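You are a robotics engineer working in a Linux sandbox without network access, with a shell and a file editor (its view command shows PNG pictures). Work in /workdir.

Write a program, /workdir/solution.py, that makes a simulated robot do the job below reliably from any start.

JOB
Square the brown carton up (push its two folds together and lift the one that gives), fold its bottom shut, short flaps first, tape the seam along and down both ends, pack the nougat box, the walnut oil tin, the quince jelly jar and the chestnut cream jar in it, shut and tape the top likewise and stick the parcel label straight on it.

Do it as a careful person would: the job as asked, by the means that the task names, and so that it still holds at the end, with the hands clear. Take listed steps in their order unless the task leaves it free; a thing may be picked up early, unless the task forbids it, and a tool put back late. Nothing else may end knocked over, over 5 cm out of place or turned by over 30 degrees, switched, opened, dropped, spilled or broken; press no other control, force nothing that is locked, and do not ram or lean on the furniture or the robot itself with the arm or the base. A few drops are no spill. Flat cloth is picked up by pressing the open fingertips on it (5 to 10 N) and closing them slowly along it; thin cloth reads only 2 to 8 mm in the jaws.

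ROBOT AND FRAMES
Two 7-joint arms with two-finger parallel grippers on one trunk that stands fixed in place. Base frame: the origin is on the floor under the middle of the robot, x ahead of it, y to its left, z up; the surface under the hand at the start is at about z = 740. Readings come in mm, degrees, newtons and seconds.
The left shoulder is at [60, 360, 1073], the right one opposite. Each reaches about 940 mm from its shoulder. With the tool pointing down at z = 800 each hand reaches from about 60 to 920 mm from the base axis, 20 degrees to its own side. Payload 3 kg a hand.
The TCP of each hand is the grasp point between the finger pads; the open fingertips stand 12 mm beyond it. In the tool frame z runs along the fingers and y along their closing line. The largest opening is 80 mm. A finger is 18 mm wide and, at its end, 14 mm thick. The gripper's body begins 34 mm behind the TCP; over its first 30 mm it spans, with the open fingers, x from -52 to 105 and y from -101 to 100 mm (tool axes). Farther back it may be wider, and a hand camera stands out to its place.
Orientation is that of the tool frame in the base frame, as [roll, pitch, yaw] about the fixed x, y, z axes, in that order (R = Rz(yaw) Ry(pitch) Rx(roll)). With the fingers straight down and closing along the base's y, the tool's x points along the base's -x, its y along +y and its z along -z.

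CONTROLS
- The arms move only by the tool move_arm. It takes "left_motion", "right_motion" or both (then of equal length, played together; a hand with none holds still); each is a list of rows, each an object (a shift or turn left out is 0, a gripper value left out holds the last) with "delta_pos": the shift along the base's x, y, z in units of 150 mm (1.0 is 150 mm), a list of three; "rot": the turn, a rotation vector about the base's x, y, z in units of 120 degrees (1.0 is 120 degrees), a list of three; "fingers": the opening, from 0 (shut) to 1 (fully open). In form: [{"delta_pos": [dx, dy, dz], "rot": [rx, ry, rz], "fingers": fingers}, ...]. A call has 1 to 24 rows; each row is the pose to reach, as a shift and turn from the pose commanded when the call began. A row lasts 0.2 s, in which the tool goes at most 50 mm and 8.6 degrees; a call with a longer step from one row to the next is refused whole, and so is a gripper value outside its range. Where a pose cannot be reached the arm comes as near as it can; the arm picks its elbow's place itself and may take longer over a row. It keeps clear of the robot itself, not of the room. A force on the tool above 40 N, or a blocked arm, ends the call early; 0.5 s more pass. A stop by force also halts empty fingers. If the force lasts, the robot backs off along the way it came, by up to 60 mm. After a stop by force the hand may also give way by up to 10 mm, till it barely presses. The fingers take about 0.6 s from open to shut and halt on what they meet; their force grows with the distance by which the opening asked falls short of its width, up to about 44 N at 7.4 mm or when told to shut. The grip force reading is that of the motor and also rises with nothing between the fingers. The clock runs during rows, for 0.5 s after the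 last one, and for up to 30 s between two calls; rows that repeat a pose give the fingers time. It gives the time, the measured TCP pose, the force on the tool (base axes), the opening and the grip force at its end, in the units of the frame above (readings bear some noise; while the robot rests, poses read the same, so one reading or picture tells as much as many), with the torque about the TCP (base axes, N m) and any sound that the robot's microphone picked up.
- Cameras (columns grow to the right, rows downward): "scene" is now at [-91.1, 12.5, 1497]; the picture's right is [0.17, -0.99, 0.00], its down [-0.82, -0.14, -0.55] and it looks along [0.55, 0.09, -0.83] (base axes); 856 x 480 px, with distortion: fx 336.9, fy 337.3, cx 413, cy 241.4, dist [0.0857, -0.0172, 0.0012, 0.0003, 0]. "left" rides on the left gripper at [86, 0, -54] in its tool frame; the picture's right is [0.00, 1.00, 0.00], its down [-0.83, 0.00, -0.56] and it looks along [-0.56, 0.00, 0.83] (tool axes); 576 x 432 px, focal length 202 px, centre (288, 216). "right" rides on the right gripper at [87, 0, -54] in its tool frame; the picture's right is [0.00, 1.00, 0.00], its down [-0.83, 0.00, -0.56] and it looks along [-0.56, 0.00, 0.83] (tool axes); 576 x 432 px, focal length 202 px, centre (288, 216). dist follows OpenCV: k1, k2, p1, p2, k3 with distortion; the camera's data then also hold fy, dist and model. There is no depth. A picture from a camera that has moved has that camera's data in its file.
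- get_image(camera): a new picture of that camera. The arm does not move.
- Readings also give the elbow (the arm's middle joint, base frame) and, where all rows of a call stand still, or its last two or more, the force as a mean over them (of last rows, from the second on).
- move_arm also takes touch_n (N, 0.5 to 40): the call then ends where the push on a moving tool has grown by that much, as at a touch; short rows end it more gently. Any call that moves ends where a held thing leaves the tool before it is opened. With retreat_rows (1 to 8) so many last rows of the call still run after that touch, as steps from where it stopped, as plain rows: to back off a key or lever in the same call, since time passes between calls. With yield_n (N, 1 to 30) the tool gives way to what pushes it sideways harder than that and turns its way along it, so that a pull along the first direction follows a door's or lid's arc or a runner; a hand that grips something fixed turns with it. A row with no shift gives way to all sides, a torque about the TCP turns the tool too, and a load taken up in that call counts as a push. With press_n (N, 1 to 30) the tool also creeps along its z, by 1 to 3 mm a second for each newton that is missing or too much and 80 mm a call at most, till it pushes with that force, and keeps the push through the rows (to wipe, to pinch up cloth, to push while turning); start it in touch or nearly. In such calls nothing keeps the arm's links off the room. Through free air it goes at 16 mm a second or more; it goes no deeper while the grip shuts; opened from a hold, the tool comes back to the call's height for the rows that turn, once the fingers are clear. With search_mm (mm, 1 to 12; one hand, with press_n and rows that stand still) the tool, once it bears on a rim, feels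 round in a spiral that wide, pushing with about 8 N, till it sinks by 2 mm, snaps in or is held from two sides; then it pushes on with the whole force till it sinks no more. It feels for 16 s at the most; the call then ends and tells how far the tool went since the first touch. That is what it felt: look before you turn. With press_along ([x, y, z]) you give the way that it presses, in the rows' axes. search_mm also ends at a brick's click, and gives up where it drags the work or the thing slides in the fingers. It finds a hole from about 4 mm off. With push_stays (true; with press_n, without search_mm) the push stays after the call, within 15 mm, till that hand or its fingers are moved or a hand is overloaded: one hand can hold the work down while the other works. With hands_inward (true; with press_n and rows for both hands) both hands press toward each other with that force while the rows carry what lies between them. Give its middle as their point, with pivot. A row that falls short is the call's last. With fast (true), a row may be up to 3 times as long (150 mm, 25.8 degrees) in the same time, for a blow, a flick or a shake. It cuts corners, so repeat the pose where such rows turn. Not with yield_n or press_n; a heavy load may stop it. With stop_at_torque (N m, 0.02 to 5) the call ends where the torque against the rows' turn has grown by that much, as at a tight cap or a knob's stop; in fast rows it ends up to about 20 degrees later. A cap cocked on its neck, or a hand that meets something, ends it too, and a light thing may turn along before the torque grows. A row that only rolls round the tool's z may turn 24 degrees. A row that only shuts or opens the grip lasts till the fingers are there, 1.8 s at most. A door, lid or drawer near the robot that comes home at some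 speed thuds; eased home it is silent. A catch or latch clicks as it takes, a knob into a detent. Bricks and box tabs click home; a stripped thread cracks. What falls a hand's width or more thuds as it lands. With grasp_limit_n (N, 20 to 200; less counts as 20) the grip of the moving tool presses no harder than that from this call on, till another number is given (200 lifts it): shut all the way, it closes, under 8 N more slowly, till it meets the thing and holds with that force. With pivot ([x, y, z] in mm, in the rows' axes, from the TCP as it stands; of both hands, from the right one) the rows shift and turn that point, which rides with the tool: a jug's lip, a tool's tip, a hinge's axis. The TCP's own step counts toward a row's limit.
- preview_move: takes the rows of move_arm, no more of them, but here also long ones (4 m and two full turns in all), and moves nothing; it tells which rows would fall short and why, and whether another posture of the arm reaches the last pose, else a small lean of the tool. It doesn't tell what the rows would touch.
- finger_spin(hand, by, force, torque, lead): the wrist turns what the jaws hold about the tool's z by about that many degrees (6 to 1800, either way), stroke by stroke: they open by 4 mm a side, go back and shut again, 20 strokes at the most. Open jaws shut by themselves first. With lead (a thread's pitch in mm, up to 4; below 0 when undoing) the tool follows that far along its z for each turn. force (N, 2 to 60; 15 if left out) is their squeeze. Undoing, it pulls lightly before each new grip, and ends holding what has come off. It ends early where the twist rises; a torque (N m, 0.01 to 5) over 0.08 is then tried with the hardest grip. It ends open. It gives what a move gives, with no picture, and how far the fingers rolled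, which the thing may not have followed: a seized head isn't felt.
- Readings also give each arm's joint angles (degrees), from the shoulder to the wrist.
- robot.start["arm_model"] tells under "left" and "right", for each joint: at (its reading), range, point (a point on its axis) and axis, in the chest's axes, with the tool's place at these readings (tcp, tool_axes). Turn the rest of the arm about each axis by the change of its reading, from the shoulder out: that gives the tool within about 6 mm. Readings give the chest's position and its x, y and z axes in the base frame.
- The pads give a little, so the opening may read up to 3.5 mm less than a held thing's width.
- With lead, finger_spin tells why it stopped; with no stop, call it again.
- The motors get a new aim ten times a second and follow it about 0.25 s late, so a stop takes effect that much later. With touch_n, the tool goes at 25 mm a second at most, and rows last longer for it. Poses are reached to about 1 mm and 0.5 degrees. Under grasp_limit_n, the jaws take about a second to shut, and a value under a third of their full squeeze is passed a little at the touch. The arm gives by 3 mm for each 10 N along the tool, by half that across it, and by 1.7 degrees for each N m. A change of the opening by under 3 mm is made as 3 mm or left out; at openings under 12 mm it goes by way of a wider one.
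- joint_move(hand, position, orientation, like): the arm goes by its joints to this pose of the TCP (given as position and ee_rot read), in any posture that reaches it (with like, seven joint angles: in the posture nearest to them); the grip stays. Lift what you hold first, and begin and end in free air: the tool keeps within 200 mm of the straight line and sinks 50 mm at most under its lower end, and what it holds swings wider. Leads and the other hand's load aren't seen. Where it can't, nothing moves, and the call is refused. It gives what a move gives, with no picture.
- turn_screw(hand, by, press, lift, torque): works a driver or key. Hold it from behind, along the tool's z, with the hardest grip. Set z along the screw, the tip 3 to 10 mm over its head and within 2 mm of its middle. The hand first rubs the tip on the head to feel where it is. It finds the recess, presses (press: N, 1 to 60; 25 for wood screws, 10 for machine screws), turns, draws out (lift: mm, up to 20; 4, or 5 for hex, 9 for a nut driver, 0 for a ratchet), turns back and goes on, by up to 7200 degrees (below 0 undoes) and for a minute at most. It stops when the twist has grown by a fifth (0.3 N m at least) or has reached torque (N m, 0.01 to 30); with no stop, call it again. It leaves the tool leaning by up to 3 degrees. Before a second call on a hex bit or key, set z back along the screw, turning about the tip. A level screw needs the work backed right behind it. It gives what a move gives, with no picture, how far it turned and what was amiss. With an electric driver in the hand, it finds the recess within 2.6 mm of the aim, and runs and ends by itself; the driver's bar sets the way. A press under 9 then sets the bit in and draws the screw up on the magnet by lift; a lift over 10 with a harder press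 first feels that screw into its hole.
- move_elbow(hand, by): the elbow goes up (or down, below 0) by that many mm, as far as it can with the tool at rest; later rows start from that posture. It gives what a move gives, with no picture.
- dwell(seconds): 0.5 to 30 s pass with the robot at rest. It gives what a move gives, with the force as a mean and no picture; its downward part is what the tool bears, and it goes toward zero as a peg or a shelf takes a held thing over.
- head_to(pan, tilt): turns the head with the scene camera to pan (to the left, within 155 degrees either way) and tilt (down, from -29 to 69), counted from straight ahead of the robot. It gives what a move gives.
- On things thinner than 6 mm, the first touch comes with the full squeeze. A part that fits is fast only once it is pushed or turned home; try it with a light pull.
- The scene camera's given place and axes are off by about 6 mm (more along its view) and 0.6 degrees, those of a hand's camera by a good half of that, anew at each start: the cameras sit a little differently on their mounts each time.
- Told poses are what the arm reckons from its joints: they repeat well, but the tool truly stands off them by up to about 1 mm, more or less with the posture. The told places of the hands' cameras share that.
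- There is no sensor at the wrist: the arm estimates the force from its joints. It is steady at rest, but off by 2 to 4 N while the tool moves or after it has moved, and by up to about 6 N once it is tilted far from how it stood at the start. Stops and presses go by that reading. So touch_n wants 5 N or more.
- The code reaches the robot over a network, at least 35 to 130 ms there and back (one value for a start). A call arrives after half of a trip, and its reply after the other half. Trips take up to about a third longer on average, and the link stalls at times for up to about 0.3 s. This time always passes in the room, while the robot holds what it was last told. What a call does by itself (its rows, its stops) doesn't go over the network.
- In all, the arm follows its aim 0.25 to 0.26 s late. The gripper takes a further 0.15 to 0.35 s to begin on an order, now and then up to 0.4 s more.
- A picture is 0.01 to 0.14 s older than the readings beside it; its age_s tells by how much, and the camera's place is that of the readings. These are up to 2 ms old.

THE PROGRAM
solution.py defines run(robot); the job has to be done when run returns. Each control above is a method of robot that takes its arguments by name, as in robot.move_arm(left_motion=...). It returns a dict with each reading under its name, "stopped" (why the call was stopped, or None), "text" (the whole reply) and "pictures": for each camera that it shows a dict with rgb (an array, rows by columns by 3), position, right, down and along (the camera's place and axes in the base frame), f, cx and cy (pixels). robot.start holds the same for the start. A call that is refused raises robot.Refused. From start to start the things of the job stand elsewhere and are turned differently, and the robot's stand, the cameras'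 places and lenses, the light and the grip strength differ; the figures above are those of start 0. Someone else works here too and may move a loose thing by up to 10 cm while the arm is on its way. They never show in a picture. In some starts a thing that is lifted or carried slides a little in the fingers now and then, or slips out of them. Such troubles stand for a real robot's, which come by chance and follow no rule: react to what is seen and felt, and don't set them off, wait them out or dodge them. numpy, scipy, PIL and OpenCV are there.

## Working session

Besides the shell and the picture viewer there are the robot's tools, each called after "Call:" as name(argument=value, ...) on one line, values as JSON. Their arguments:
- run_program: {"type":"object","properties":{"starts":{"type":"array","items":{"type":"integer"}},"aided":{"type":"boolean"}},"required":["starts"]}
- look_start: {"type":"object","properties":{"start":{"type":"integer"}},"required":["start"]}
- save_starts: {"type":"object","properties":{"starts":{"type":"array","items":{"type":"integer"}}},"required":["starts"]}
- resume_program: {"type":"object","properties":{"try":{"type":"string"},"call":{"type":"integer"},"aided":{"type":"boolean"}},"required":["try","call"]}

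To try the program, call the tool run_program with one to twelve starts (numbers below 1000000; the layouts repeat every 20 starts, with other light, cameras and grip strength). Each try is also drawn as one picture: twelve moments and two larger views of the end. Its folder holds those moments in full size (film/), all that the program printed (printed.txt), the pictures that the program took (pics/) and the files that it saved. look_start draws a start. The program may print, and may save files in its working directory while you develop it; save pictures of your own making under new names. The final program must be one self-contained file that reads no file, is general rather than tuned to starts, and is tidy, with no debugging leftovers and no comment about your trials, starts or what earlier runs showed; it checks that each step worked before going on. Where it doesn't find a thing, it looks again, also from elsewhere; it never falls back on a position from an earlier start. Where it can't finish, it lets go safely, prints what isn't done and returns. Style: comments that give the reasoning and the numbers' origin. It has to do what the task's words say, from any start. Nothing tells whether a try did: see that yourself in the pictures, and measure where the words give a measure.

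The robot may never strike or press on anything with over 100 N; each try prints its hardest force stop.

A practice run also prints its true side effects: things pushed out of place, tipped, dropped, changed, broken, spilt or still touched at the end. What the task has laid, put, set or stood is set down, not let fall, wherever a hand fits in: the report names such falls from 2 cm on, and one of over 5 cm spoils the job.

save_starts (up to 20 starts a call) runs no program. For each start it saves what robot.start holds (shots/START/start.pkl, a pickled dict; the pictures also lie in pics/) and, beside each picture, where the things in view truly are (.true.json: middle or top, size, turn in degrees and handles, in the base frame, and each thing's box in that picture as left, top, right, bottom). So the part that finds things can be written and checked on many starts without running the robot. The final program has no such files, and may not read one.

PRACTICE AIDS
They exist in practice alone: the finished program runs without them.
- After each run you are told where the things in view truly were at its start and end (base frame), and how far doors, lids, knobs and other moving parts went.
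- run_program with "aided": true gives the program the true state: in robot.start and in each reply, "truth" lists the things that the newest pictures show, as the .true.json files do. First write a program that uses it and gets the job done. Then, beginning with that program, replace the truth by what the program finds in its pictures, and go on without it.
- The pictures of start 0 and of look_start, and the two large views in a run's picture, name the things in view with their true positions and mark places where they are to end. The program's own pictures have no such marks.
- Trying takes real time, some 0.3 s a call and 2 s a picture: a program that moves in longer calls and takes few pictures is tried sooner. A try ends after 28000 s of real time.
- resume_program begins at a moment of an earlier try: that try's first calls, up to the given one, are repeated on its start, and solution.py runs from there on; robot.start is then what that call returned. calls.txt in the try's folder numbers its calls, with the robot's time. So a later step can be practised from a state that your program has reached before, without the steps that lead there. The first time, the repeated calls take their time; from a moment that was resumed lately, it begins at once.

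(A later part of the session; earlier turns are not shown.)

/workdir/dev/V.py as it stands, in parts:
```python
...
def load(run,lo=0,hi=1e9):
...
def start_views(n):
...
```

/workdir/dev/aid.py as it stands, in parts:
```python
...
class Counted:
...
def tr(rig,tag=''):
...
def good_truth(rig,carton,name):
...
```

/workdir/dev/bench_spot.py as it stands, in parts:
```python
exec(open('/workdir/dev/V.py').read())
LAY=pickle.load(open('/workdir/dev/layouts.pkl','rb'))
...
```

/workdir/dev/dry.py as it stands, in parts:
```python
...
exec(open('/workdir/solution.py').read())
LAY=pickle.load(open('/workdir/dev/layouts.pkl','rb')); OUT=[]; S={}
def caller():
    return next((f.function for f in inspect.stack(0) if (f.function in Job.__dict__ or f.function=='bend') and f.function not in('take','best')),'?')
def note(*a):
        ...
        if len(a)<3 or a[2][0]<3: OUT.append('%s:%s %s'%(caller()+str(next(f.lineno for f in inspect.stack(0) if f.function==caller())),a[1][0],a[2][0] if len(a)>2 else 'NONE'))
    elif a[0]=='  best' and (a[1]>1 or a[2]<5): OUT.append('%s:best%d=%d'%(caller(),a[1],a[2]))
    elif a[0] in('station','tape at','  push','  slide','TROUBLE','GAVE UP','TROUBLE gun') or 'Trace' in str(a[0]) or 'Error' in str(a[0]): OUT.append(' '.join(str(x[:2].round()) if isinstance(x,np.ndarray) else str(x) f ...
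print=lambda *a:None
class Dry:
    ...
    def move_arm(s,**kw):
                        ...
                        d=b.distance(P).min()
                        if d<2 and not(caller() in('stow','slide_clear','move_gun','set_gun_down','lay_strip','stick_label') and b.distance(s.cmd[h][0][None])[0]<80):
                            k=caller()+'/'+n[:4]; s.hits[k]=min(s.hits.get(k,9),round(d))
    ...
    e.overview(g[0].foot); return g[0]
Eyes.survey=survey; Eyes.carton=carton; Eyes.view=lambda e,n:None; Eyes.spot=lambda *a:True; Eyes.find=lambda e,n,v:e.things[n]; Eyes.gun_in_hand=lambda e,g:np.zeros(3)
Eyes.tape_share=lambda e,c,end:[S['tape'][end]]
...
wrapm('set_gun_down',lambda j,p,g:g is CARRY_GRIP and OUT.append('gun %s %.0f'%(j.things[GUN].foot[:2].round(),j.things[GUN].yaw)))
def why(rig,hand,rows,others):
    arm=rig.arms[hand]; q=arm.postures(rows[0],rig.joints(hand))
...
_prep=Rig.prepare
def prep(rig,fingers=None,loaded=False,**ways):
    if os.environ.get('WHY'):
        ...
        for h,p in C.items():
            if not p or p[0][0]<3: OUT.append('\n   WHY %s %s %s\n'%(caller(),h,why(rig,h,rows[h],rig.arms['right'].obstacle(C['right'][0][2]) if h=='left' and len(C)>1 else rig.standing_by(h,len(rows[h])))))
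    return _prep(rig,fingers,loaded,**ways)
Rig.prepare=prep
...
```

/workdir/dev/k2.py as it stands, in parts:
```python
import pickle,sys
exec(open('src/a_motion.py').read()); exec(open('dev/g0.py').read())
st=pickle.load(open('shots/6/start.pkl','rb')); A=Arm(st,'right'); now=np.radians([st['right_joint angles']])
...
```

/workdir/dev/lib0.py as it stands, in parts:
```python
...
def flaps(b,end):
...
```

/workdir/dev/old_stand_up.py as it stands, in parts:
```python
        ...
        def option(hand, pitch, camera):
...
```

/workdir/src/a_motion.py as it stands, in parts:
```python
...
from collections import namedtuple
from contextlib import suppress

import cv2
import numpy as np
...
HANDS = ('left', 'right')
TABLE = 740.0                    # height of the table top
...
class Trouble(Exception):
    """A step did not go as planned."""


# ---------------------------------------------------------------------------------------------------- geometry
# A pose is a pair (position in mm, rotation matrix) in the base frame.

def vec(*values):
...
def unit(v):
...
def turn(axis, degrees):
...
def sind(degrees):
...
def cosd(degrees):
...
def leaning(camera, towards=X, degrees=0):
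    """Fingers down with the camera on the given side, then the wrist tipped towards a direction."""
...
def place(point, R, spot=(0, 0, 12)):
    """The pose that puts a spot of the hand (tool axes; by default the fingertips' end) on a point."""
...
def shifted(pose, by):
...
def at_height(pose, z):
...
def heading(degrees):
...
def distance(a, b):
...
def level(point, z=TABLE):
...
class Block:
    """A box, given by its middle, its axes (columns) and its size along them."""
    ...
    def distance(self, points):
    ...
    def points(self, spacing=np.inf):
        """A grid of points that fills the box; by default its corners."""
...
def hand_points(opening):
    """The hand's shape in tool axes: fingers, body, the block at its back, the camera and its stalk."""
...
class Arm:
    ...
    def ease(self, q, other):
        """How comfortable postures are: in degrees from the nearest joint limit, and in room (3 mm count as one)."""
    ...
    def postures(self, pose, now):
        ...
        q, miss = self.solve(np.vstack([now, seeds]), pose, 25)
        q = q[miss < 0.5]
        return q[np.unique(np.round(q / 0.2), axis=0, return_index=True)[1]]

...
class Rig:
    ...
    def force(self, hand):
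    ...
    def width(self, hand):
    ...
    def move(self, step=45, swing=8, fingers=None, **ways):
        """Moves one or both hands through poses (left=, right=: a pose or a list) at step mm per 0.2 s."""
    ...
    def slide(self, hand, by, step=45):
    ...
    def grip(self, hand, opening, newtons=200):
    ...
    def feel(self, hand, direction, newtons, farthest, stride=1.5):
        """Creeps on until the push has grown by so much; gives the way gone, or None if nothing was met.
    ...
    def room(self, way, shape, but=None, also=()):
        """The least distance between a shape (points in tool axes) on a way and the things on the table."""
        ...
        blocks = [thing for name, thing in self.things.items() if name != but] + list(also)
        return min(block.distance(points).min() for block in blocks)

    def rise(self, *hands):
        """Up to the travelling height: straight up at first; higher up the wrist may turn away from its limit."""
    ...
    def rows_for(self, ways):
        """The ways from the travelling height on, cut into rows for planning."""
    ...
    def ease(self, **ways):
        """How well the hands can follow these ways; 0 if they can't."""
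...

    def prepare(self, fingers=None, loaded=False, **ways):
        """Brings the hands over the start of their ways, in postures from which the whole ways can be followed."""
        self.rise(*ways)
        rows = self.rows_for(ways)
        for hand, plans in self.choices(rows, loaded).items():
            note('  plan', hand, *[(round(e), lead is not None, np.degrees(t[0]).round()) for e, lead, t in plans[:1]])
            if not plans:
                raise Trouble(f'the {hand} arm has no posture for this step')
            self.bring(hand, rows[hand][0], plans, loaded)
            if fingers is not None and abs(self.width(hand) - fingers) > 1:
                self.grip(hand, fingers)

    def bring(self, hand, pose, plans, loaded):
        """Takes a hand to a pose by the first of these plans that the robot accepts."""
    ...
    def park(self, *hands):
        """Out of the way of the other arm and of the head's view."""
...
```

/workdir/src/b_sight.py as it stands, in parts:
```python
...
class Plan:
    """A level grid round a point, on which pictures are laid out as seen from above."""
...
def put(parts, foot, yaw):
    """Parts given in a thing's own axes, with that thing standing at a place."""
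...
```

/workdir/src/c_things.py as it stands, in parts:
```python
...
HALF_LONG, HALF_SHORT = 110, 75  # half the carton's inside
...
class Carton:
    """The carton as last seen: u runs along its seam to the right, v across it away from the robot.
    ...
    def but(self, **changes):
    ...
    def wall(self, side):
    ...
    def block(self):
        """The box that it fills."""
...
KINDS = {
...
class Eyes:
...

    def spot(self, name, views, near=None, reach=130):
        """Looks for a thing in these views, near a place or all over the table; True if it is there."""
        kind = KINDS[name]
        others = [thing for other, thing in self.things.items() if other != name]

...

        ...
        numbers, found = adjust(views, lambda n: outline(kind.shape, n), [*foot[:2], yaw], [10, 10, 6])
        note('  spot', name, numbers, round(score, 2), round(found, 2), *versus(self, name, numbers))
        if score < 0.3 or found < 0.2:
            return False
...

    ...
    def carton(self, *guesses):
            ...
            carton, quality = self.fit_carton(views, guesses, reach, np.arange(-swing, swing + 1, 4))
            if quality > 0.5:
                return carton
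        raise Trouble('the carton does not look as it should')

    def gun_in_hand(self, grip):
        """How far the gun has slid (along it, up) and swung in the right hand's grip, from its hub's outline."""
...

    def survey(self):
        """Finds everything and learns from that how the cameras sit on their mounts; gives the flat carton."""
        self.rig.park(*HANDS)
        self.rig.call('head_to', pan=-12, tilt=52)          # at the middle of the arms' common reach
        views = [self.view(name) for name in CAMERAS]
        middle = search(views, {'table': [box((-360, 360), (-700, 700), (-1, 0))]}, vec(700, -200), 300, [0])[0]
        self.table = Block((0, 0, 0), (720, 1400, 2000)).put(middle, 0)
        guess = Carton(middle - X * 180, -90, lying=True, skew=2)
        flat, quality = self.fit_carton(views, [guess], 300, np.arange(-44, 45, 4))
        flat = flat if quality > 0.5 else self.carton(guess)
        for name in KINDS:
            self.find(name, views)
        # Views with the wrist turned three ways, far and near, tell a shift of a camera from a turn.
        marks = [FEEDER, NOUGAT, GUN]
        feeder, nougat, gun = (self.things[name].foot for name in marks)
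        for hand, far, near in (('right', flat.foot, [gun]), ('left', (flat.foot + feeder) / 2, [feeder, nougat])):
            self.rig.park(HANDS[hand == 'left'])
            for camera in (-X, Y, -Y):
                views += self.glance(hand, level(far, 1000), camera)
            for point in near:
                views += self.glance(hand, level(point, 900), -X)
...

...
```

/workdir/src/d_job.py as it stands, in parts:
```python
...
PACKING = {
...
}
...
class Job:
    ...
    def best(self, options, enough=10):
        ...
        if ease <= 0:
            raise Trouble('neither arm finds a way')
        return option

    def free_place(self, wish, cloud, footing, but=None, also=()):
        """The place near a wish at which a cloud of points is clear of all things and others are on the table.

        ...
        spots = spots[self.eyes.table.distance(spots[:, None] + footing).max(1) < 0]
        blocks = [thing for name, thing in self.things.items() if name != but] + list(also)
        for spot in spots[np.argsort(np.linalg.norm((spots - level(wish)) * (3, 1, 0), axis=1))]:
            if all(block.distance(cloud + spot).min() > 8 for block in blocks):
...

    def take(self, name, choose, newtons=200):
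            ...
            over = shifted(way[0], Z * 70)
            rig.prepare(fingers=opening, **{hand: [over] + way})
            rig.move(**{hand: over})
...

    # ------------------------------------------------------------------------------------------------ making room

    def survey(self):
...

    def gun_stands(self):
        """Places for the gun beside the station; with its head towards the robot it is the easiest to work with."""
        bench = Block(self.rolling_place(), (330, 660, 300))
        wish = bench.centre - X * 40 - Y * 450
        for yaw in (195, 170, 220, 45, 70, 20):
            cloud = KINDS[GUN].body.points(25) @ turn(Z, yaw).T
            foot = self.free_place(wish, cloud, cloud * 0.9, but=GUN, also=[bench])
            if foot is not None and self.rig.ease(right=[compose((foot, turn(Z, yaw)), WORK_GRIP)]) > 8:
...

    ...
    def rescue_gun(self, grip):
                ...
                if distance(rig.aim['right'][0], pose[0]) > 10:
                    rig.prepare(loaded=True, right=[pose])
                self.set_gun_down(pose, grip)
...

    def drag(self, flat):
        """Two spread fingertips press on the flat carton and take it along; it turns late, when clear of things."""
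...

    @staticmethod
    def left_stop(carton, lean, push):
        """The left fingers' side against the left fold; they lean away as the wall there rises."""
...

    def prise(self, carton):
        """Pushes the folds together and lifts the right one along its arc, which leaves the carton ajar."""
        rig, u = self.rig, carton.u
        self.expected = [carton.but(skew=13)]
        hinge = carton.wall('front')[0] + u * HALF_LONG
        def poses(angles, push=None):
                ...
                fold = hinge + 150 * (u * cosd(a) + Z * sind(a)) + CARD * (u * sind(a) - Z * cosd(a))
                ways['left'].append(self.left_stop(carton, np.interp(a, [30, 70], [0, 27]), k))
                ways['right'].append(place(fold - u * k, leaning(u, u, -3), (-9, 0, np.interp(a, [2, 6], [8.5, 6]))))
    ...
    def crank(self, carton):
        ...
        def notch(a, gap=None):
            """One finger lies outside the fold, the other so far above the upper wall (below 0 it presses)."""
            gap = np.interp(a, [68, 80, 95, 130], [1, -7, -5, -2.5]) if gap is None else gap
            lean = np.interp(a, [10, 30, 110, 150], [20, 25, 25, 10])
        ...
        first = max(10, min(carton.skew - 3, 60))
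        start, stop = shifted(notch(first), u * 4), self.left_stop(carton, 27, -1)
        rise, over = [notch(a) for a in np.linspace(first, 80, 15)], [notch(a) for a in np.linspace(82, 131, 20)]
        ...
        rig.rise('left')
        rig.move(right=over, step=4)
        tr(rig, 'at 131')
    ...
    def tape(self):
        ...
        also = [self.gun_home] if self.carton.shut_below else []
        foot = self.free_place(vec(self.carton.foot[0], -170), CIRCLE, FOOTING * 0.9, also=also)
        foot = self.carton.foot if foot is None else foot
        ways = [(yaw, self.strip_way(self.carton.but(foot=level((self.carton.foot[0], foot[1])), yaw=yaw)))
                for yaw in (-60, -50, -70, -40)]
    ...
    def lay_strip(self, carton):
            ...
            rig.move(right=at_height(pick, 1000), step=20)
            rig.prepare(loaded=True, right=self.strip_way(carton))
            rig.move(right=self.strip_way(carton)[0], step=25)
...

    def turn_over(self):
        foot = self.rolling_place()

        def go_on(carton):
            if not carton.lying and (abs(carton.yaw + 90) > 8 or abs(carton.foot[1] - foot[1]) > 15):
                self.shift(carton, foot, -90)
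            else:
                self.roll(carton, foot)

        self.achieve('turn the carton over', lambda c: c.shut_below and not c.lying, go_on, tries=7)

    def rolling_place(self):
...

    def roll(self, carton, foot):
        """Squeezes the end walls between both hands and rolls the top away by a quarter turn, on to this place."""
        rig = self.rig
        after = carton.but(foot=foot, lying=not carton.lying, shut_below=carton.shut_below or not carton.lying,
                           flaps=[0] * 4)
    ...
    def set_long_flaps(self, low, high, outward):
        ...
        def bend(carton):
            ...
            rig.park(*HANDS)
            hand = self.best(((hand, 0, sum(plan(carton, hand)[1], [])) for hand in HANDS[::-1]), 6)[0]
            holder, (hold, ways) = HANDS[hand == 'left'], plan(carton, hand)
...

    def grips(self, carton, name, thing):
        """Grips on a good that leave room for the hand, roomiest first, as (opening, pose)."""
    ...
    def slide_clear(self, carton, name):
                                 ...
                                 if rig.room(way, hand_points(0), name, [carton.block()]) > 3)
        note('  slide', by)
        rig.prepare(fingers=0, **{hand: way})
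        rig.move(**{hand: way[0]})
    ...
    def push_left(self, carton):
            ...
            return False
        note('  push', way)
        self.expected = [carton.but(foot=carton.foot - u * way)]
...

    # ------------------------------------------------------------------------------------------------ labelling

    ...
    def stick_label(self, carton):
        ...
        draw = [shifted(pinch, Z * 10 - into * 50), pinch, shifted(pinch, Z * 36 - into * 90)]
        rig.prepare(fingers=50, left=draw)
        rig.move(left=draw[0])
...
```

```bash
cd /workdir && python3 - <<'EOF'
p='src/a_motion.py'; s=open(p).read()
s=s.replace('''    """A step did not go as planned."""
''','''    """A step did not go as planned."""


class Cramped(Trouble):
    """A step was not begun, for want of room or reach."""
''')
s=s.replace('''    def prepare(self, fingers=None, loaded=False, **ways):
        """Brings the hands over the start of their ways, in postures from which the whole ways can be followed."""
        self.rise(*ways)
        rows = self.rows_for(ways)
        for hand, plans in self.choices(rows, loaded).items():
            note('  plan', hand, *[(round(e), lead is not None, np.degrees(t[0]).round()) for e, lead, t in plans[:1]])
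            if not plans:
                raise Trouble(f'the {hand} arm has no posture for this step')
            self.bring(hand, rows[hand][0], plans, loaded)
''','''    def prepare(self, fingers=None, loaded=False, but=None, **ways):
        """Brings the hands over the start of their ways, in postures from which the whole ways can be followed.

        They must keep clear of all things but the one named.
        """
        self.rise(*ways)
        rows = self.rows_for(ways)
        choices = self.choices(rows, loaded)
        for hand, plans in choices.items():
            note('  plan', hand, *[(round(e), lead is not None, np.degrees(t[0]).round()) for e, lead, t in plans[:1]])
            if not plans:
                raise Cramped(f'the {hand} arm has no posture for this step')
            if self.room(rows[hand], hand_points(self.width(hand) if fingers is None else fingers), but) < 0:
                raise Cramped(f'something is in the way of the {hand} hand')
        for hand, plans in choices.items():
            self.bring(hand, rows[hand][0], plans, loaded)
''')
s=s.replace("        return min(block.distance(points).min() for block in blocks)","        return min((block.distance(points).min() for block in blocks), default=np.inf)")
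open(p,'w').write(s)

p='src/d_job.py'; s=open(p).read()
s=s.replace("rig.prepare(fingers=opening, **{hand: [over] + way})","rig.prepare(fingers=opening, but=name, **{hand: [over] + way})")
s=s.replace("rig.prepare(loaded=True, right=[pose])","rig.prepare(loaded=True, but=GUN, right=[pose])")
s=s.replace("rig.prepare(loaded=True, right=self.strip_way(carton))","rig.prepare(loaded=True, but=GUN, right=self.strip_way(carton))")
s=s.replace("rig.prepare(fingers=50, left=draw)","rig.prepare(fingers=50, but=FEEDER, left=draw)")
s=s.replace('''        note('  slide', by)
        rig.prepare(fingers=0, **{hand: way})''','''        note('  slide', by)
        rig.prepare(fingers=0, but=name, **{hand: way})''')
s=s.replace("raise Trouble('neither arm finds a way')","raise Cramped('neither arm finds a way')")
a=s.index('    def survey(self):'); b=s.index('    def gun_stands(self):')
s=s[:a]+'''    def survey(self):
        """Finds everything and takes the gun out of the way."""
        self.carton = self.eyes.survey()
        self.gun_home = self.things[GUN]
        self.choose_station()
        self.move_gun(self.gun_stands())

    def choose_station(self):
        """The place where the carton is worked on has room for it lying flat and for the hands at their widest."""
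        flat, lying = Carton(-Y * HALF_SHORT, -90, lying=True, skew=2), Carton((0, 0), -90, lying=True, shut_below=True)
        poses = self.rolling_way(lying, lying.but(lying=False), 'left', 45)[::2]
        poses += [self.left_stop(flat, a, -15) for a in (2, 92)]
        hands = np.vstack([hand_points(80)[::3] @ R.T + p - Z * TABLE for p, R in poses])
        cloud = np.vstack([flat.block().points(25) - Z * TABLE, hands + Y * 5, CIRCLE])
        self.station = self.free_place(vec(500, -180), cloud, FOOTING, but=GUN)
        if self.station is None:
            raise Trouble('there is no room on the table')
        note('station', self.station, 'table', self.eyes.table.foot)

'''+s[b:]
s=s.replace("bench = Block(self.rolling_place(), (330, 660, 300))","bench = Block(self.station - Y * 30, (330, 720, 300))")
s=s.replace("wish = bench.centre - X * 40 - Y * 450","wish = bench.centre - X * 40 - Y * 420")
a=s.index('    def drag(self, flat):'); b=s.index('    def prise(self, carton):')
s=s[:a]+'''    def drag(self, carton):
        """Two spread fingertips press the lying carton flat and take it to the station; it turns late, when clear."""
        rig, goal = self.rig, carton.but(foot=self.station - Y * HALF_SHORT, yaw=-90, skew=2)
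        self.expected = [goal, goal.but(skew=20, foot=goal.foot + Y * 5)]
        flat = level(carton.wall('front')[0]) + carton.u * HALF_SHORT
        press = [place(flat + HALF_LONG * 0 + carton.u * 150 * (cosd(a) - 1) + Z * (13 + 150 * sind(a)), leaning(-carton.v))
                 for a in np.linspace(max(carton.skew, 2), 2, 6)]
        way = [place(flat + s * (goal.foot - flat) + Z * 18, leaning(-heading(carton.yaw + 90 + s * s * (
            goal.yaw - carton.yaw)))) for s in np.linspace(0, 1, 7)]
        rig.prepare(fingers=80, right=press + way)
        rig.move(right=shifted(press[0], Z * 30))
        rig.move(right=press, step=8)
        down = rig.feel('right', -Z, 9, 18) or 18
        rig.move(right=[shifted(pose, -Z * down) for pose in way[1:]], step=10, swing=3)
        rig.slide('right', Z * 30 + Y * 3, step=5)
        rig.slide('right', Z * 40 + Y * 15, step=10)

    # --------------------------------------------------------------------------------------------- squaring up

    def square_up(self):
        """Opens the lying carton and stands it on its top flaps."""
        def go_on(carton):
            astray = distance(level(carton.wall('front')[0]), self.station) > 25 or abs(carton.yaw + 90) > 6
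            if astray and carton.skew < 8 and self.attempt < 3:
                return self.drag(carton)
            try:
                if carton.skew > 65:
                    return self.roll(carton)
                return self.prise(carton) if carton.skew < 8 else self.crank(carton)
            except Cramped:
                self.choose_station()
                return self.drag(carton)

        self.achieve('square the carton up', lambda c: not c.lying, go_on, tries=12)

    @staticmethod
    def left_stop(carton, angle, push):
        """The left fingers' side against the left fold. As the wall there rises they lean away, and then climb it."""
        lean, up = np.interp(angle, [30, 60, 85], [0, 27, 42]), np.interp(angle, [60, 85], [0, 30])
        fold = level(carton.wall('front')[0] - carton.u * HALF_LONG)
        return place(fold + carton.u * (push + up * cosd(angle)) + Z * (1 + 18 * sind(lean) + up * sind(angle)),
                     leaning(-carton.u, -carton.u, lean), EDGE)

'''+s[b:]
s=s.replace("flat + HALF_LONG * 0 + carton.u","flat + carton.u")
s=s.replace("ways['left'].append(self.left_stop(carton, np.interp(a, [30, 70], [0, 27]), k))","ways['left'].append(self.left_stop(carton, min(a, 52), k))")
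s=s.replace("self.expected = [carton.but(skew=13)]","self.expected = [carton.but(skew=19, foot=carton.foot - u * 4)]")
s=s.replace("gap = np.interp(a, [68, 80, 95, 130], [1, -7, -5, -2.5]) if gap is None else gap","gap = np.interp(a, [72, 88, 100, 130], [1, -5.5, -5, -2.5]) if gap is None else gap")
a=s.index("        start, stop = shifted(notch(first), u * 4)"); b=s.index("        rig.move(right=over, step=4)")
s=s[:a]+'''        rise, over = np.r_[first, np.arange(first + 3, 92, 4), 92], [notch(a) for a in np.linspace(94, 131, 15)]
        right, left = [notch(a) for a in rise], [self.left_stop(carton, max(a, 60), -1 - 2.5 * (a > 70)) for a in rise]
        start = shifted(right[0], u * 4)
        rig.prepare(fingers=0, right=[start] + right + over, left=left[:1] + left + left[-1:] * 15)
        rig.grip('right', 45)
        rig.move(left=shifted(left[0], Z * 40 - u * 12), right=shifted(start, Z * 50))
        rig.move(left=shifted(left[0], -u * 12), right=start, step=6)
        rig.move(left=left[0], step=4)
        rig.move(left=left, right=right, step=4, swing=3)
        tr(rig, 'at 92')
        rig.slide('left', -u * 10, step=1.5)                # past upright the right finger alone pins the carton down
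        tr(rig, 'free')
        rig.slide('left', Z * 60 - u * 15)
        rig.rise('left')
'''+s[b:]
a=s.index('    def turn_over(self):'); b=s.index('    @staticmethod\n    def rolling_way')
s=s[:a]+'''    def turn_over(self):
        def go_on(carton):
            if not carton.lying and (abs(carton.yaw + 90) > 8 or abs(carton.foot[1] - self.station[1]) > 15):
                self.shift(carton, self.station, -90)
            else:
                self.roll(carton)

        self.choose_station()
        self.achieve('turn the carton over', lambda c: c.shut_below and not c.lying, go_on, tries=7)

'''+s[b:]
s=s.replace('''    def roll(self, carton, foot):
        """Squeezes the end walls between both hands and rolls the top away by a quarter turn, on to this place."""
        rig = self.rig
        after = carton.but(foot=foot,''','''    def roll(self, carton):
        """Squeezes the end walls between both hands and rolls the top away by a quarter turn, on to the station."""
        rig = self.rig
        after = carton.but(foot=self.station,''')
open(p,'w').write(s)

p='src/c_things.py'; s=open(p).read()
s=s.replace('''            if quality > 0.5:
                return carton
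''','''            if quality > 0.5:
                for name, thing in list(self.things.items()):     # someone may have moved them
                    self.spot(name, views, thing.foot, sure=0.42, also=[carton.block()])
                return carton
''')
s=s.replace('''    def spot(self, name, views, near=None, reach=130):''','''    def spot(self, name, views, near=None, reach=130, sure=0.3, also=()):''')
s=s.replace("others = [thing for other, thing in self.things.items() if other != name]","others = [thing for other, thing in self.things.items() if other != name] + list(also)")
s=s.replace("if score < 0.3 or found < 0.2:","if score < sure or found < sure - 0.1:")
s=s.replace('''        note('  spot', name,''','''        note('  spot' if sure < 0.4 else '  check', name,''')
open(p,'w').write(s)
p='dev/dry.py'; s=open(p).read()
s=s.replace("def prep(rig,fingers=None,loaded=False,**ways):","def prep(rig,fingers=None,loaded=False,but=None,**ways):").replace("return _prep(rig,fingers,loaded,**ways)","return _prep(rig,fingers,loaded,but,**ways)")
s=s.replace("Eyes.spot=lambda *a:True","Eyes.spot=lambda *a,**k:True")
open(p,'w').write(s)
EOF
cat > dev/show <<'EOF'
#!/bin/bash
# show [run prefix] : a run's log, without the routine lines
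cd /workdir; for d in $(ls -d runs/${1:-$(ls runs | tail -1 | cut -c1-3)}*); do echo "## $d"; python3 dev/filt.py $d/log.txt; done
EOF
cat > dev/filt.py <<'EOF'
import sys,re
for l in open(sys.argv[1]):
    if l.startswith('  plan'): continue
    m=re.match(r'  (check|spot) .*\] ([\d.-]+) ([\d.]+)(?: ERR \[(.*)\] (\S+))?',l)
    if m:
        err=max(abs(float(x)) for x in m[4].split()) if m[4] else 0; sure=.42 if m[1]=='check' else .3
        ok=float(m[2])>=sure and float(m[3])>=sure-.1
        if (ok and err<8 and abs(float(m[5] or 0))<8) or (m[1]=='check' and not ok and err<8): continue
    if re.match(r'  best 1 \d\d',l): continue
    print(re.sub(r'(?<=\S) +',' ',l.rstrip()).replace('stopped in row','row').replace('(the readings are from after the stop); the commanded pose is now the measured one','').replace('f0 r-0 b0 l0','-')[:210])
EOF
WHY=1 dev/dd 6 5 0 1 19 12
```

```text
6 (60s): station [ 500. -260.] table; gun [ 460. -760.] -165; roll:best2=15; tape at [ 500. -170.] -60; roll:best4=3; stow:best14=21; bend:best2=5; gun [ 514. -526.] 10 | HITS {}
0 (45s): station [ 460. -260.] table; gun [ 530. -750.] -165; roll:best2=11; tape at [ 460. -170.] -60; roll:best2=8; TROUBLE turn the carton over something is in the way of the left hand; bend:best2=22;   slide [ 20. -40.]; stow:best2=17; stow:best2=19; TROUBLE pack the quince jelly jar left out of reach in [('move', 292), ('stow', 1605), ('<lambda>', 1551)] [-113.  -29.  164.   90.    8.   62. -209.]; GAVE UP could not pack the quince jelly jar | HITS {}
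19 (38s): station [ 610. -340.] table; gun [ 650. -850.] 20; 
   WHY prise left miss -464 row 8/17 at [ 610. -233.  753.] q [ 47.  83.   1.  30.  -1.  67. -43.]
; prise1210:l NONE; 
   WHY prise left miss -432 row 8/17 at [ 610. -233.  753.] q [ 46.  83.   2.  29.  -2.  68. -42.]
; 
   WHY prise left miss -440 row 8/17 at [ 610. -234.  753.] q [ 48.  83.  -4.  29.   4.  68. -44.]
; 
   WHY prise left miss -425 row 8/17 at [ 610. -234.  753.] q [ 46.  84.   3.  28.  -3.  68. -42.]
; 
   WHY prise left miss -465 row 8/17 at [ 610. -235.  753.] q [ 44.  84.  11.  27. -11.  69. -41.]
; 
   WHY prise left miss -423 row 8/17 at [ 610. -235.  753.] q [ 46.  84.   3.  27.  -3.  69. -42.]
; 
   WHY prise left miss -504 row 8/17 at [ 610. -236.  753.] q [ 41.  87.  24.  25. -25.  71. -38.]
; 
   WHY prise left miss -445 row 8/17 at [ 610. -236.  753.] q [ 50.  85. -10.  25.  11.  70. -45.]
; 
   WHY prise left miss -422 row 8/17 at [ 610. -237.  753.] q [ 46.  85.   3.  25.  -4.  70. -42.]
; 
   WHY prise left miss -422 row 8/17 at [ 610. -237.  753.] q [ 46.  86.   3.  24.  -4.  70. -42.]
; 
   WHY prise left miss -422 row 8/17 at [ 610. -238.  753.] q [ 47.  86.   3.  23.  -4.  71. -42.]
; GAVE UP could not square the carton up | HITS {}
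5 (66s): station [ 460. -410.] table; move_gun:best2=15; gun [ 530. -900.] -165; roll:best2=13; tape at [ 460. -230.] -60; roll:best2=8; TROUBLE turn the carton over something is in the way of the left hand; stow:best4=18; stow:best7=15; stow:best13=19; stow:best14=21; TROUBLE bend the long flaps something is in the way of the right hand; tape at [ 460. -190.] -60; gun [ 429. -592.] 26 | HITS {}
1 (28s): station [ 380. -370.] table; gun [ 450. -860.] -165; roll:best2=6; tape:best3=8; tape at [ 380. -190.] -70; loaded swing in lay_strip; loaded swing in rescue_gun; TROUBLE tape the seam right out of reach in [('move', 292), ('lay_strip', 1441), ('g', 61)] [  73.  -73.  -72.  100.  158.  -33. -193.]; GAVE UP could not tape the seam | HITS {}
12 (34s): station [ 500. -230.] table; move_gun:best2=15; gun [ 640. -700.] -165; roll:best2=16; tape at [ 500. -170.] -60; TROUBLE pack the nougat box there is no room to take the nougat box; GAVE UP could not pack the nougat box | HITS {}
```

```bash
cd /workdir && cat > /tmp/t.py <<'EOF'
exec(open('/workdir/dev/V.py').read())
LAY=pickle.load(open('/workdir/dev/layouts.pkl','rb')); note=lambda *a:None
for n in range(20):
    e,V,T=start_views(n); e.table=Block((0,0,0),(720,1400,2000)).put(LAY[n]['table'],0)
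    if LEAFLET not in T:
        e.spot(LEAFLET,V); t=e.things[LEAFLET]; LAY[n][LEAFLET]=(t.foot,t.yaw)
pickle.dump(LAY,open('/workdir/dev/layouts.pkl','wb'))
EOF
python3 /tmp/t.py; cat > /tmp/t.py <<'EOF'
import sys; sys.argv=['x']
exec(open('/workdir/dev/dry.py').read())
import matplotlib
EOF
python3 -c "import matplotlib" 2>&1; cat > dev/plot.py <<'EOF'
import sys; sys.argv=['x']
exec(open('/workdir/dev/dry.py').read())
ims=[]; k=.23
for n in range(20):
    S.update(L=LAY[n]); job=Job(Counted(Dry(n))); job.rig.park=lambda *a:None; flat=job.eyes.survey(); im=np.full((200,320,3),255,np.uint8)
    px=lambda p:np.int32(np.c_[(500-p[:,1])*k,(1050-p[:,0])*k])
    def draw(b,c,t=1): cv2.polylines(im,[cv2.convexHull(px(b.points()))],True,c,t)
    draw(job.eyes.table,(150,150,150)); draw(flat.block(),(40,100,160))
    for name,b in job.things.items(): draw(b,{NOUGAT:(0,160,200),TIN:(0,150,0),QUINCE:(0,0,255),CHESTNUT:(0,200,255),GUN:(0,0,150)}.get(name,(0,0,0)),1+(name in GOODS))
    job.choose_station(); a=job.station
    for g in GOODS: del job.things[g]
    job.choose_station(); b=job.station
    cv2.circle(im,tuple(px(a[None])[0]),3,(255,0,0),-1); cv2.circle(im,tuple(px(b[None])[0]),3,(255,0,255),-1)
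    cv2.putText(im,'%d: %d,%d / %d,%d'%(n,*a[:2],*b[:2]),(2,11),0,.4,(0,0,0)); ims.append(im)
cv2.imwrite('/workdir/v/a.png',np.vstack([np.hstack(ims[i:i+4]) for i in range(0,20,4)]))
EOF
python3 dev/plot.py
```

```text
Traceback (most recent call last):
  File "<string>", line 1, in <module>
    import matplotlib
ModuleNotFoundError: No module named 'matplotlib'
```

View /workdir/v/a.png

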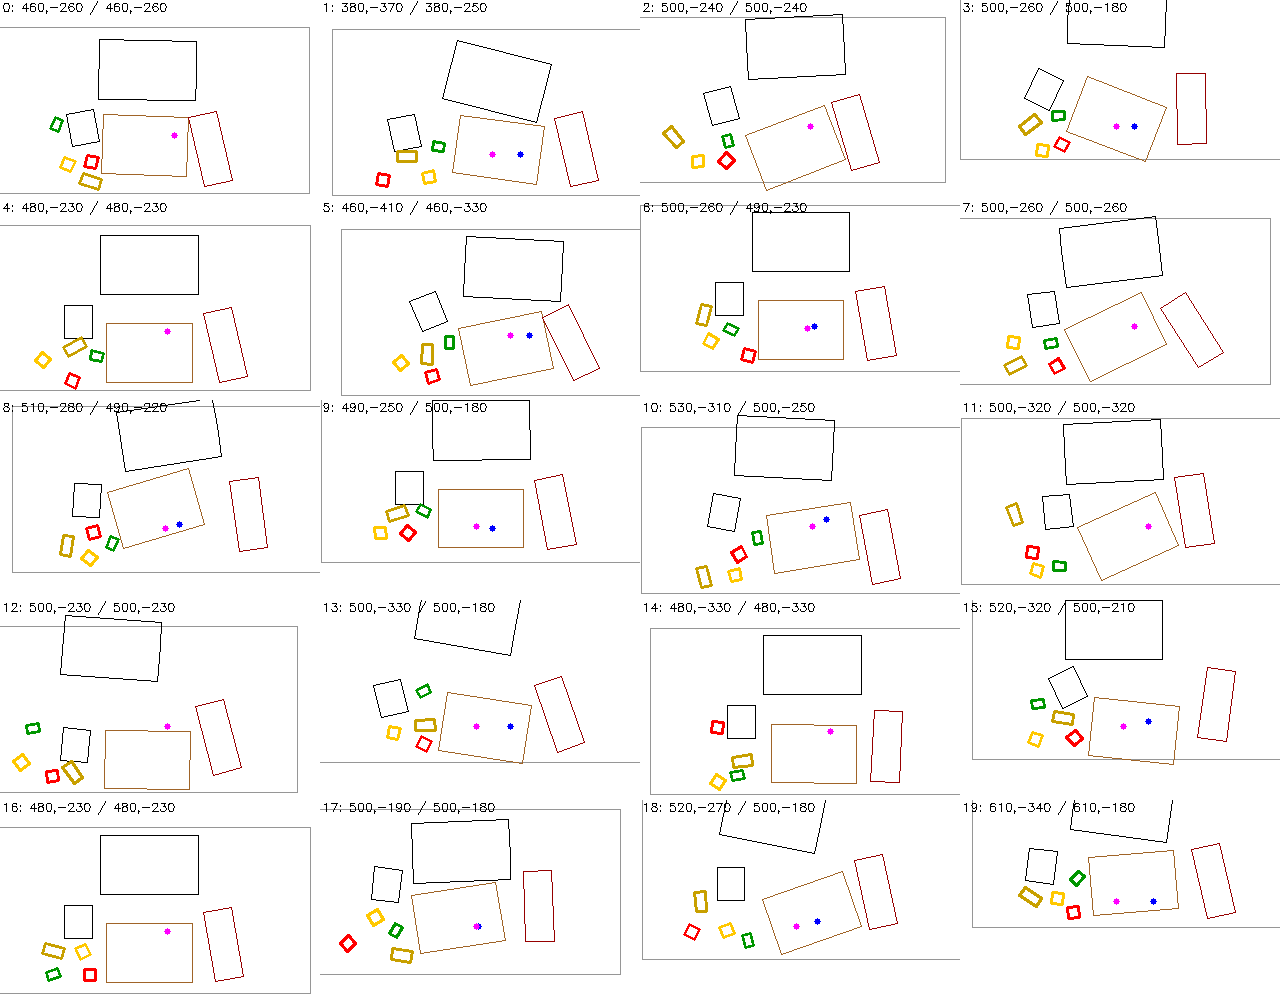

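```bash
cd /workdir && python3 - <<'EOF'
p='src/a_motion.py'; s=open(p).read()
s=s.replace("        q = q[miss < 0.5]\n","        q = q[(miss < 0.5) & (np.abs(q[:, 2]) < 1.9)]\n")
open(p,'w').write(s)
EOF
dev/rs; cat > /tmp/t.py <<'EOF'
import sys; mode=sys.argv[1]; sys.argv=['x']
exec(open('/workdir/dev/dry.py').read())
d=Dry(6); job=Job(Counted(d)); rig=job.rig; S['things']={}; rig.park(*HANDS); W=sys.stdout.write
if mode=='tape':
  for below in (False,True):
    for x in (380,420,460,520,610):
        W('%d x%d: '%(below,x))
        for y in (-90,-130,-170,-230,-280):
            W('y%d '%y+'/'.join('%d'%rig.ease(right=job.strip_way(Carton((x,y),yaw,False,below))) for yaw in (-80,-70,-60,-50,-40))+'  ')
        W('\n')
else:
    for x in (380,420,460,520,610):
        W('x%d: '%x)
        for y in (-180,-240,-300,-360,-410):
            f=Carton((x,y-75),-90,True,skew=2); l=Carton((x,y),-90,True,True); up=l.but(lying=False); st=Carton((x,y),-90,False)
            E=lambda a,b,h,A:max(rig.ease(**{h:job.rolling_way(a,b,h,k)}) for k in A)
            W('y%d stop %d rollL %d/%d R %d/%d | '%(y,rig.ease(left=[job.left_stop(f,a,11) for a in(2,52)]),E(st,l,'left',(45,35,25,55)),E(l,up,'left',(45,35,25,55)),E(st,l,'right',(30,20,40,50)),E(l,up,'right',(30,20,40,50))))
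        W('\n')
EOF
export OMP_NUM_THREADS=1; (python3 /tmp/t.py tape > /tmp/o1 & python3 /tmp/t.py roll > /tmp/o2; wait); cat /tmp/o1 /tmp/o2
```

```text
0 x380: y-90 0/9/15/14/15  y-130 2/10/14/10/11  y-170 4/9/6/6/8  y-230 0/0/0/3/7  y-280 0/0/0/4/10  
0 x420: y-90 6/15/18/21/21  y-130 8/13/14/17/17  y-170 10/14/12/13/15  y-230 12/8/9/10/14  y-280 5/5/7/11/16  
0 x460: y-90 11/21/25/25/27  y-130 11/19/21/22/24  y-170 14/18/20/20/22  y-230 16/15/16/17/21  y-280 12/14/14/18/22  
0 x520: y-90 22/21/25/34/29  y-130 22/20/32/32/28  y-170 21/28/28/30/26  y-230 24/25/25/28/23  y-280 23/23/25/28/20  
0 x610: y-90 26/26/34/25/14  y-130 20/19/32/24/13  y-170 22/28/31/22/10  y-230 20/34/28/19/3  y-280 30/33/25/14/0  
1 x380: y-90 0/4/9/14/14  y-130 0/4/9/9/10  y-170 0/4/9/10/7  y-230 0/4/5/3/5  y-280 0/0/0/0/7  
1 x420: y-90 4/10/15/19/20  y-130 3/9/14/15/16  y-170 4/9/12/12/14  y-230 6/8/13/9/12  y-280 7/10/7/9/14  
1 x460: y-90 9/15/19/24/26  y-130 9/14/19/21/23  y-170 9/15/18/19/21  y-230 11/15/15/16/20  y-280 13/17/14/16/21  
1 x520: y-90 12/16/19/32/30  y-130 13/14/22/31/29  y-170 16/18/27/29/27  y-230 17/23/24/27/24  y-280 19/22/23/27/21  
1 x610: y-90 12/18/22/26/17  y-130 15/18/29/25/15  y-170 17/15/32/23/13  y-230 19/27/29/20/8  y-280 17/34/26/17/1  
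x380: y-180 stop 11 rollL 6/6 R 8/6 | y-240 stop 11 rollL 7/6 R 10/10 | y-300 stop 11 rollL 7/6 R 10/10 | y-360 stop 11 rollL 7/6 R 10/10 | y-410 stop 10 rollL 7/6 R 10/10 | 
x420: y-180 stop 11 rollL 7/8 R 10/10 | y-240 stop 11 rollL 7/6 R 10/10 | y-300 stop 11 rollL 7/6 R 10/10 | y-360 stop 11 rollL 7/6 R 10/10 | y-410 stop 9 rollL 7/6 R 10/10 | 
x460: y-180 stop 11 rollL 9/8 R 10/10 | y-240 stop 11 rollL 7/8 R 10/10 | y-300 stop 11 rollL 7/8 R 10/10 | y-360 stop 11 rollL 7/8 R 10/10 | y-410 stop 7 rollL 7/8 R 10/10 | 
x520: y-180 stop 11 rollL 9/9 R 10/10 | y-240 stop 11 rollL 9/8 R 10/10 | y-300 stop 11 rollL 8/8 R 10/10 | y-360 stop 9 rollL 8/8 R 10/10 | y-410 stop 0 rollL 8/5 R 10/10 | 
x610: y-180 stop 11 rollL 10/10 R 10/10 | y-240 stop 11 rollL 10/10 R 10/10 | y-300 stop 9 rollL 10/9 R 10/10 | y-360 stop 0 rollL 9/2 R 10/10 | y-410 stop 0 rollL 3/0 R 10/10 | 
```

```bash
cd /workdir && python3 - <<'EOF'
p='src/d_job.py'; s=open(p).read()
s=s.replace("def free_place(self, wish, cloud, footing, but=None, also=()):","def free_place(self, wish, cloud, footing, but=(), also=()):")
s=s.replace("blocks = [thing for name, thing in self.things.items() if name != but] + list(also)\n        for spot","blocks = [thing for name, thing in self.things.items() if name not in but] + list(also)\n        for spot")
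s=s.replace("cloud * 0.9, but=GUN, also=[bench])","cloud * 0.9, but=[GUN], also=[bench])")
s=s.replace('''        self.station = self.free_place(vec(500, -180), cloud, FOOTING, but=GUN)
        if self.station is None:
            raise Trouble('there is no room on the table')
        note('station', self.station, 'table', self.eyes.table.foot)
''','''        self.station = self.free_place(vec(500, -180), cloud, FOOTING, but=[GUN])
        if self.station is None or self.station[1] < -290:  # so far right, the left arm would be at full stretch
            self.station = self.free_place(vec(500, -180), cloud, FOOTING, but=[GUN, *GOODS])
        if self.station is None:
            raise Trouble('there is no room on the table')
        note('station', self.station, 'table', self.eyes.table.foot)
        for name in GOODS * 2:
            if name in self.things and self.things[name].distance(cloud + self.station).min() < 5:
                with suppress(Trouble):
                    self.set_aside(name, self.things[name].foot, cloud + self.station)
                self.back_off()
                self.eyes.find(name, self.eyes.overview(self.things[name].foot, 200))
''')
s=s.replace("foot = self.free_place(vec(self.carton.foot[0], -170), CIRCLE, FOOTING * 0.9, also=also)","x = self.carton.foot[0]\n        foot = self.free_place(vec(x, np.interp(x, [380, 460], [-100, -170])), CIRCLE, FOOTING * 0.9, also=also)")
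s=s.replace("self.carton.but(foot=level((self.carton.foot[0], foot[1])), yaw=yaw)","self.carton.but(foot=(x, foot[1]), yaw=yaw)")
s=s.replace("hand = self.best(((hand, 0, sum(plan(carton, hand)[1], [])) for hand in HANDS[::-1]), 6)[0]",
"""options = [(hand, 0, sum(plan(carton, hand)[1], [])) for hand in HANDS[::-1]]
            hand = self.best((option for option in options if rig.room(option[2], hand_points(0)) > 3), 6)[0]""")
a=s.index('    def grips(self, carton, name, thing):'); b=s.index('    # ------------------------------------------------------------------------------------------------ labelling')
s=s[:a]+'''    def stowing_ways(self, name, thing):
        """Ways (hand, opening, poses) from a grip on a good to its place; it enters nearer the carton's middle."""
        carton, packing = self.carton, PACKING[name]
        axes = turn(Z, carton.yaw)
        camera = axes @ packing.camera
        for hand in HANDS:
            for opening, grip in self.grips(name, thing, packing)[:6]:
                end = (carton.foot + axes @ packing.slot + camera * packing.offset + Z * (grip[0][2] - TABLE),
                       leaning(camera, -camera, packing.lean))
                entry = shifted(end, -axes @ unit(level(packing.slot, 0)) * (2 if name == TIN else 7))
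                for way in swings(at_height(grip, 1000), at_height(entry, 1000)):
                    if self.rig.room(way, hand_points(opening)) > 10:
                        yield hand, opening, [grip] + way + [shifted(entry, Z * 110), shifted(entry, Z * 20), end]

    def stow(self, carton, name):
        """Packs a good; if it is hemmed in or too far off for that, it first comes nearer."""
        for good in GOODS:
            if good not in self.packed:
                self.eyes.find(good, self.eyes.views)
        self.rig.park(*HANDS)
        try:
            self.carry(name, lambda thing: self.best(self.stowing_ways(name, thing)))
        except Cramped:
            return self.set_aside(name, carton.foot - carton.u * 280, carton.block().points(25))
        self.packed.add(name)
        del self.things[name]
        good_truth(self.rig, carton, name)

'''+s[b:]
s=s.replace('''    # ------------------------------------------------------------------------------------------------ making room
''','''    def grips(self, name, thing, packing):
        """Grips on a good that leave room for the hand, roomiest first, as (opening, pose)."""
        size, found = 2 * KINDS[name].body.half, []
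        for angle in {NOUGAT: (0, 180), TIN: (0, 180, 90, 270)}.get(name, range(0, 360, 30)):
            along = heading(thing.yaw + angle)
            pose = (thing.foot + along * packing.offset + Z * (size[2] - packing.depth + 12),
                    leaning(along, -along, packing.lean))
            for slack in (22, 12):
                opening = size[int(angle % 180 == 0)] + slack
                room = self.rig.room([shifted(pose, Z * 200), pose], hand_points(opening), name, [self.carton.block()])
                if room > 2:
                    found.append((min(room, 8) + slack / 2 - 4 * (name == TIN and angle % 180 > 0), opening, pose))
                    break
        return [grip[1:] for grip in sorted(found, key=lambda grip: -grip[0])]

    def carry(self, name, choose):
        """Takes a good along a way whose last poses lead straight down to its place, and lets go there."""
        rig = self.rig
        hand, _, way = self.take(name, choose, PACKING[name].newtons)
        width = rig.width(hand)
        try:
            rig.move(step=10, **{hand: at_height(way[0], min(way[0][0][2] + 40, way[1][0][2]))})
            rig.move(step=30, **{hand: way[1:-2]})
            rig.move(step=10, **{hand: way[-2]})
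            rig.move(step=4, **{hand: way[-1]})
        except Trouble:
            if abs(rig.width(hand) - width) < 4:            # still in the hand: back to where it stood
                rig.move(step=25, **{hand: [at_height(rig.aim[hand], way[1][0][2]), way[2], way[1]]})
                rig.move(step=8, **{hand: way[0]})
            raise
        note('  carried', name, rig.force(hand).round(), KNOWN.get(name, {}).get('foot_top_z'))
        if abs(rig.width(hand) - width) > 4:
            raise Trouble(f'the {name} has slipped from the fingers')
        rig.grip(hand, width + 14)
        rig.move(step=15, **{hand: [way[-2], shifted(way[-2], Z * 60)]})

    # ------------------------------------------------------------------------------------------------ making room
''')
s=s.replace('''    def gun_stands(self):''','''    def set_aside(self, name, wish, keep_free):
        """Moves a good as near to a wish as it can stand clear of some points, with room round it for the hand."""
        rig, body, carton = self.rig, KINDS[name].body, self.carton.block()
        upright = PACKING[name]._replace(lean=0, offset=0, depth=23 if name == TIN else 12)
        others = [thing for other, thing in self.things.items() if other != name] + [carton]

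        def moves(thing):
            spots = Plan(level(wish), (300, 400), 20).points.reshape(-1, 3)
            for spot in spots[np.argsort(np.linalg.norm(spots - level(wish), axis=1))]:
                moved = body.put(spot, thing.yaw)
                if (self.eyes.table.distance(spot) < -60 and distance(spot, thing.foot) > 20 and spot[0] < 680
                        and min(other.distance(moved.points(15)).min() for other in others) > 35
                        and moved.distance(keep_free).min() > 20
                        and all(self.grips(name, body.put(spot + 6 * heading(a), thing.yaw), PACKING[name])
                                for a in (0, 120, 240))):
                    yield spot - thing.foot

        def lifts(thing):
            for by, (opening, grip), hand in product(islice(moves(thing), 3), self.grips(name, thing, upright)[:4], HANDS):
                low = rig.room([grip, shifted(grip, by)], load_points(thing, grip), name, [carton]) > 5
                way = [shifted(grip, by * share + Z * (15 if low else 100)) for share in (0, 0.5, 1)]
                if rig.room(way + [shifted(grip, by)], hand_points(opening), name, [carton]) > 3:
                    yield hand, opening, [grip] + way + [shifted(grip, by + Z * 14), shifted(grip, by)]

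        def slides(thing):
            top, cloud = thing.foot + Z * (2 * body.half[2] + 5), thing.points(15)
            gap = min(4, min(other.distance(cloud).min() for other in others) - 1)
            for by in moves(thing):
                if rig.room([(0 * by, np.eye(3)), (by, np.eye(3))], cloud, name, [carton]) > gap:
                    for hand, angle in product(HANDS, (180, 135, 225, 90, 270)):
                        way = [place(point, leaning(heading(angle))) for point in (top + Z * 100, top, top + by)]
                        if rig.room(way, hand_points(0), name, [carton]) > 3:
                            yield hand, by, way

        rig.park(*HANDS)
        if name != NOUGAT or self.grips(name, self.things[name], upright):
            note('  aside', name)
            return self.carry(name, lambda thing: self.best(lifts(thing)))
        # The low box has no room for the fingers: their tips slide it away by its top.
        thing = self.things[name]
        hand, by, way = self.best(islice(slides(thing), 30))
        note('  slide', by)
        rig.prepare(fingers=0, but=name, **{hand: way})
        rig.move(**{hand: way[0]})
        if not self.eyes.spot(name, [self.eyes.view(hand)], thing.foot) or distance(self.things[name].foot, thing.foot) > 7:
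            raise Trouble(f'the {name} is not where it was')
        rig.move(step=15, **{hand: way[1]})
        if rig.feel(hand, -Z, 6, 12):
            rig.slide(hand, by, step=8)
            self.things[name] = body.put(thing.foot + by, thing.yaw)
        return rig.slide(hand, Z * 60, step=15)

    def gun_stands(self):''')
s=s.replace('''        self.gun_home = self.things[GUN]
        self.choose_station()''','''        self.gun_home = self.things[GUN]
        self.choose_station()''')
open(p,'w').write(s)
p='src/a_motion.py'; s=open(p).read()
s=s.replace("from contextlib import suppress\n","from contextlib import suppress\nfrom itertools import islice, product\n")
open(p,'w').write(s)
p='dev/dry.py'; s=open(p).read()
s=s.replace("not in('take','best')","not in('take','best','carry')").replace("'  push',","'  aside',").replace("('stow','slide_clear',","('stow','set_aside',")
s=s.replace("def why(","""_carry=Job.carry
def carry(j,name,choose):
    got=[]
    def ch(t): got.append(choose(t)); return got[-1]
    _carry(j,name,ch); w=got[-1][2]; t=j.things[name]; j.things[name]=KINDS[name].body.put(t.foot+w[-1][0]-w[0][0],t.yaw)
Job.carry=carry
def why(""")
s=s.replace("elif a[0]=='  best' and (a[1]>1 or a[2]<5)","elif a[0]=='  best' and a[2]<5")
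s=s.replace("OUT.append('\\n   WHY","len([o for o in OUT if 'WHY' in o])<3 and OUT.append('\\n   WHY")
open(p,'w').write(s)
EOF
WHY=1 dev/dd 0 1 5 19 12 4 9 15 13 10
```

```text
0 (42s): station [ 460. -260.] table; gun [ 530. -750.] -165; tape at [ 460. -170.] -60; TROUBLE turn the carton over something is in the way of the left hand; stow:best0=0;   aside nougat box; TROUBLE pack the quince jelly jar left out of reach in [('move', 293), ('carry', 1098), ('carry', 72)] [-113.  -29.  164.   90.    8.   62. -209.]; GAVE UP could not pack the quince jelly jar | HITS {}
5 (56s): station [ 460. -330.] table;   aside walnut oil tin; gun [ 420. -830.] -165; tape at [ 460. -190.] -60; roll:best4=2; 
   WHY roll left j5 4 row 6/20 at [ 483. -168.  843.] q [-73. -57. 124. 115. 160.  40. -84.]
; roll1592:l 2; roll:best4=0; TROUBLE turn the carton over neither arm finds a way; bend:best1=0; TROUBLE bend the long flaps neither arm finds a way; gun [ 429. -592.] 26 | HITS {'roll/labe': 1}
12 (65s): station [ 500. -230.] table; gun [ 640. -700.] -165; tape at [ 500. -170.] -60; stow:best0=0;   slide [ -21. -134.]; 
   WHY stick_label left j5 -227 row 0/9 at [ 304.  182. 1130.] q [  -1.  -62.   36.  152. -164.  -31.  -71.]
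; stick_label1702:l NONE; TROUBLE stick the label on the left arm has no posture for this step; GAVE UP could not stick the label on | HITS {}
9 (54s): station [ 490. -250.] table; gun [ 500. -750.] -165; tape at [ 490. -170.] -60; roll:best4=3; 
   WHY roll left j5 4 row 8/21 at [488. -96. 816.] q [  79.   38.  -32.  123.  160.   42. -114.]
; stow:best0=0;   slide [ -7. 146.]; gun [ 562. -524.] 11 | HITS {}
13 (53s): station [ 500. -180.] table;   aside nougat box;   aside quince jelly jar; gun [ 500. -680.] -165; tape at [ 500. -170.] -60; roll:best4=4; stow:best0=0; gun [ 553. -542.] 19 | HITS {'roll/ches': 1}
1 (31s): station [ 380. -250.] table;   aside walnut oil tin;   aside chestnut cream jar; gun [ 350. -750.] -165; tape at [ 380. -100.] -60; loaded swing in lay_strip; loaded swing in rescue_gun; TROUBLE tape the seam right out of reach in [('move', 293), ('lay_strip', 1539), ('g', 61)] [  90.  -74.  -71.  100.  151.  -33. -185.]; GAVE UP could not tape the seam | HITS {}
19 (65s): station [ 610. -180.] table;   aside walnut oil tin;   aside quince jelly jar;   aside chestnut cream jar; gun [ 650. -680.] -165; tape at [ 610. -170.] -60; stow:best0=0;   slide [-38. -92.]; stow:best24=0; gun [ 698. -604.] 13 | HITS {}
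4 (80s): station [ 480. -230.] table; gun [ 440. -730.] -165; tape at [ 480. -170.] -60; stow:best0=0; set_aside:best0=0; TROUBLE pack the nougat box neither arm finds a way; GAVE UP could not pack the nougat box | HITS {'roll/labe': 0}
15 (52s): station [ 500. -210.] table;   slide [  0. 220.];   aside quince jelly jar; gun [ 510. -710.] -165; tape at [ 500. -170.] -60; roll:best4=4; stow:best0=0;   aside nougat box; gun [ 594. -615.] -8 | HITS {}
10 (41s): station [ 500. -250.] table;   aside walnut oil tin; gun [ 460. -750.] -165; tape at [ 500. -170.] -60; TROUBLE pack the quince jelly jar left out of reach in [('move', 293), ('carry', 1098), ('carry', 72)] [-117.  -31.  164.   85.    8.   64. -209.]; GAVE UP could not pack the quince jelly jar | HITS {}
```

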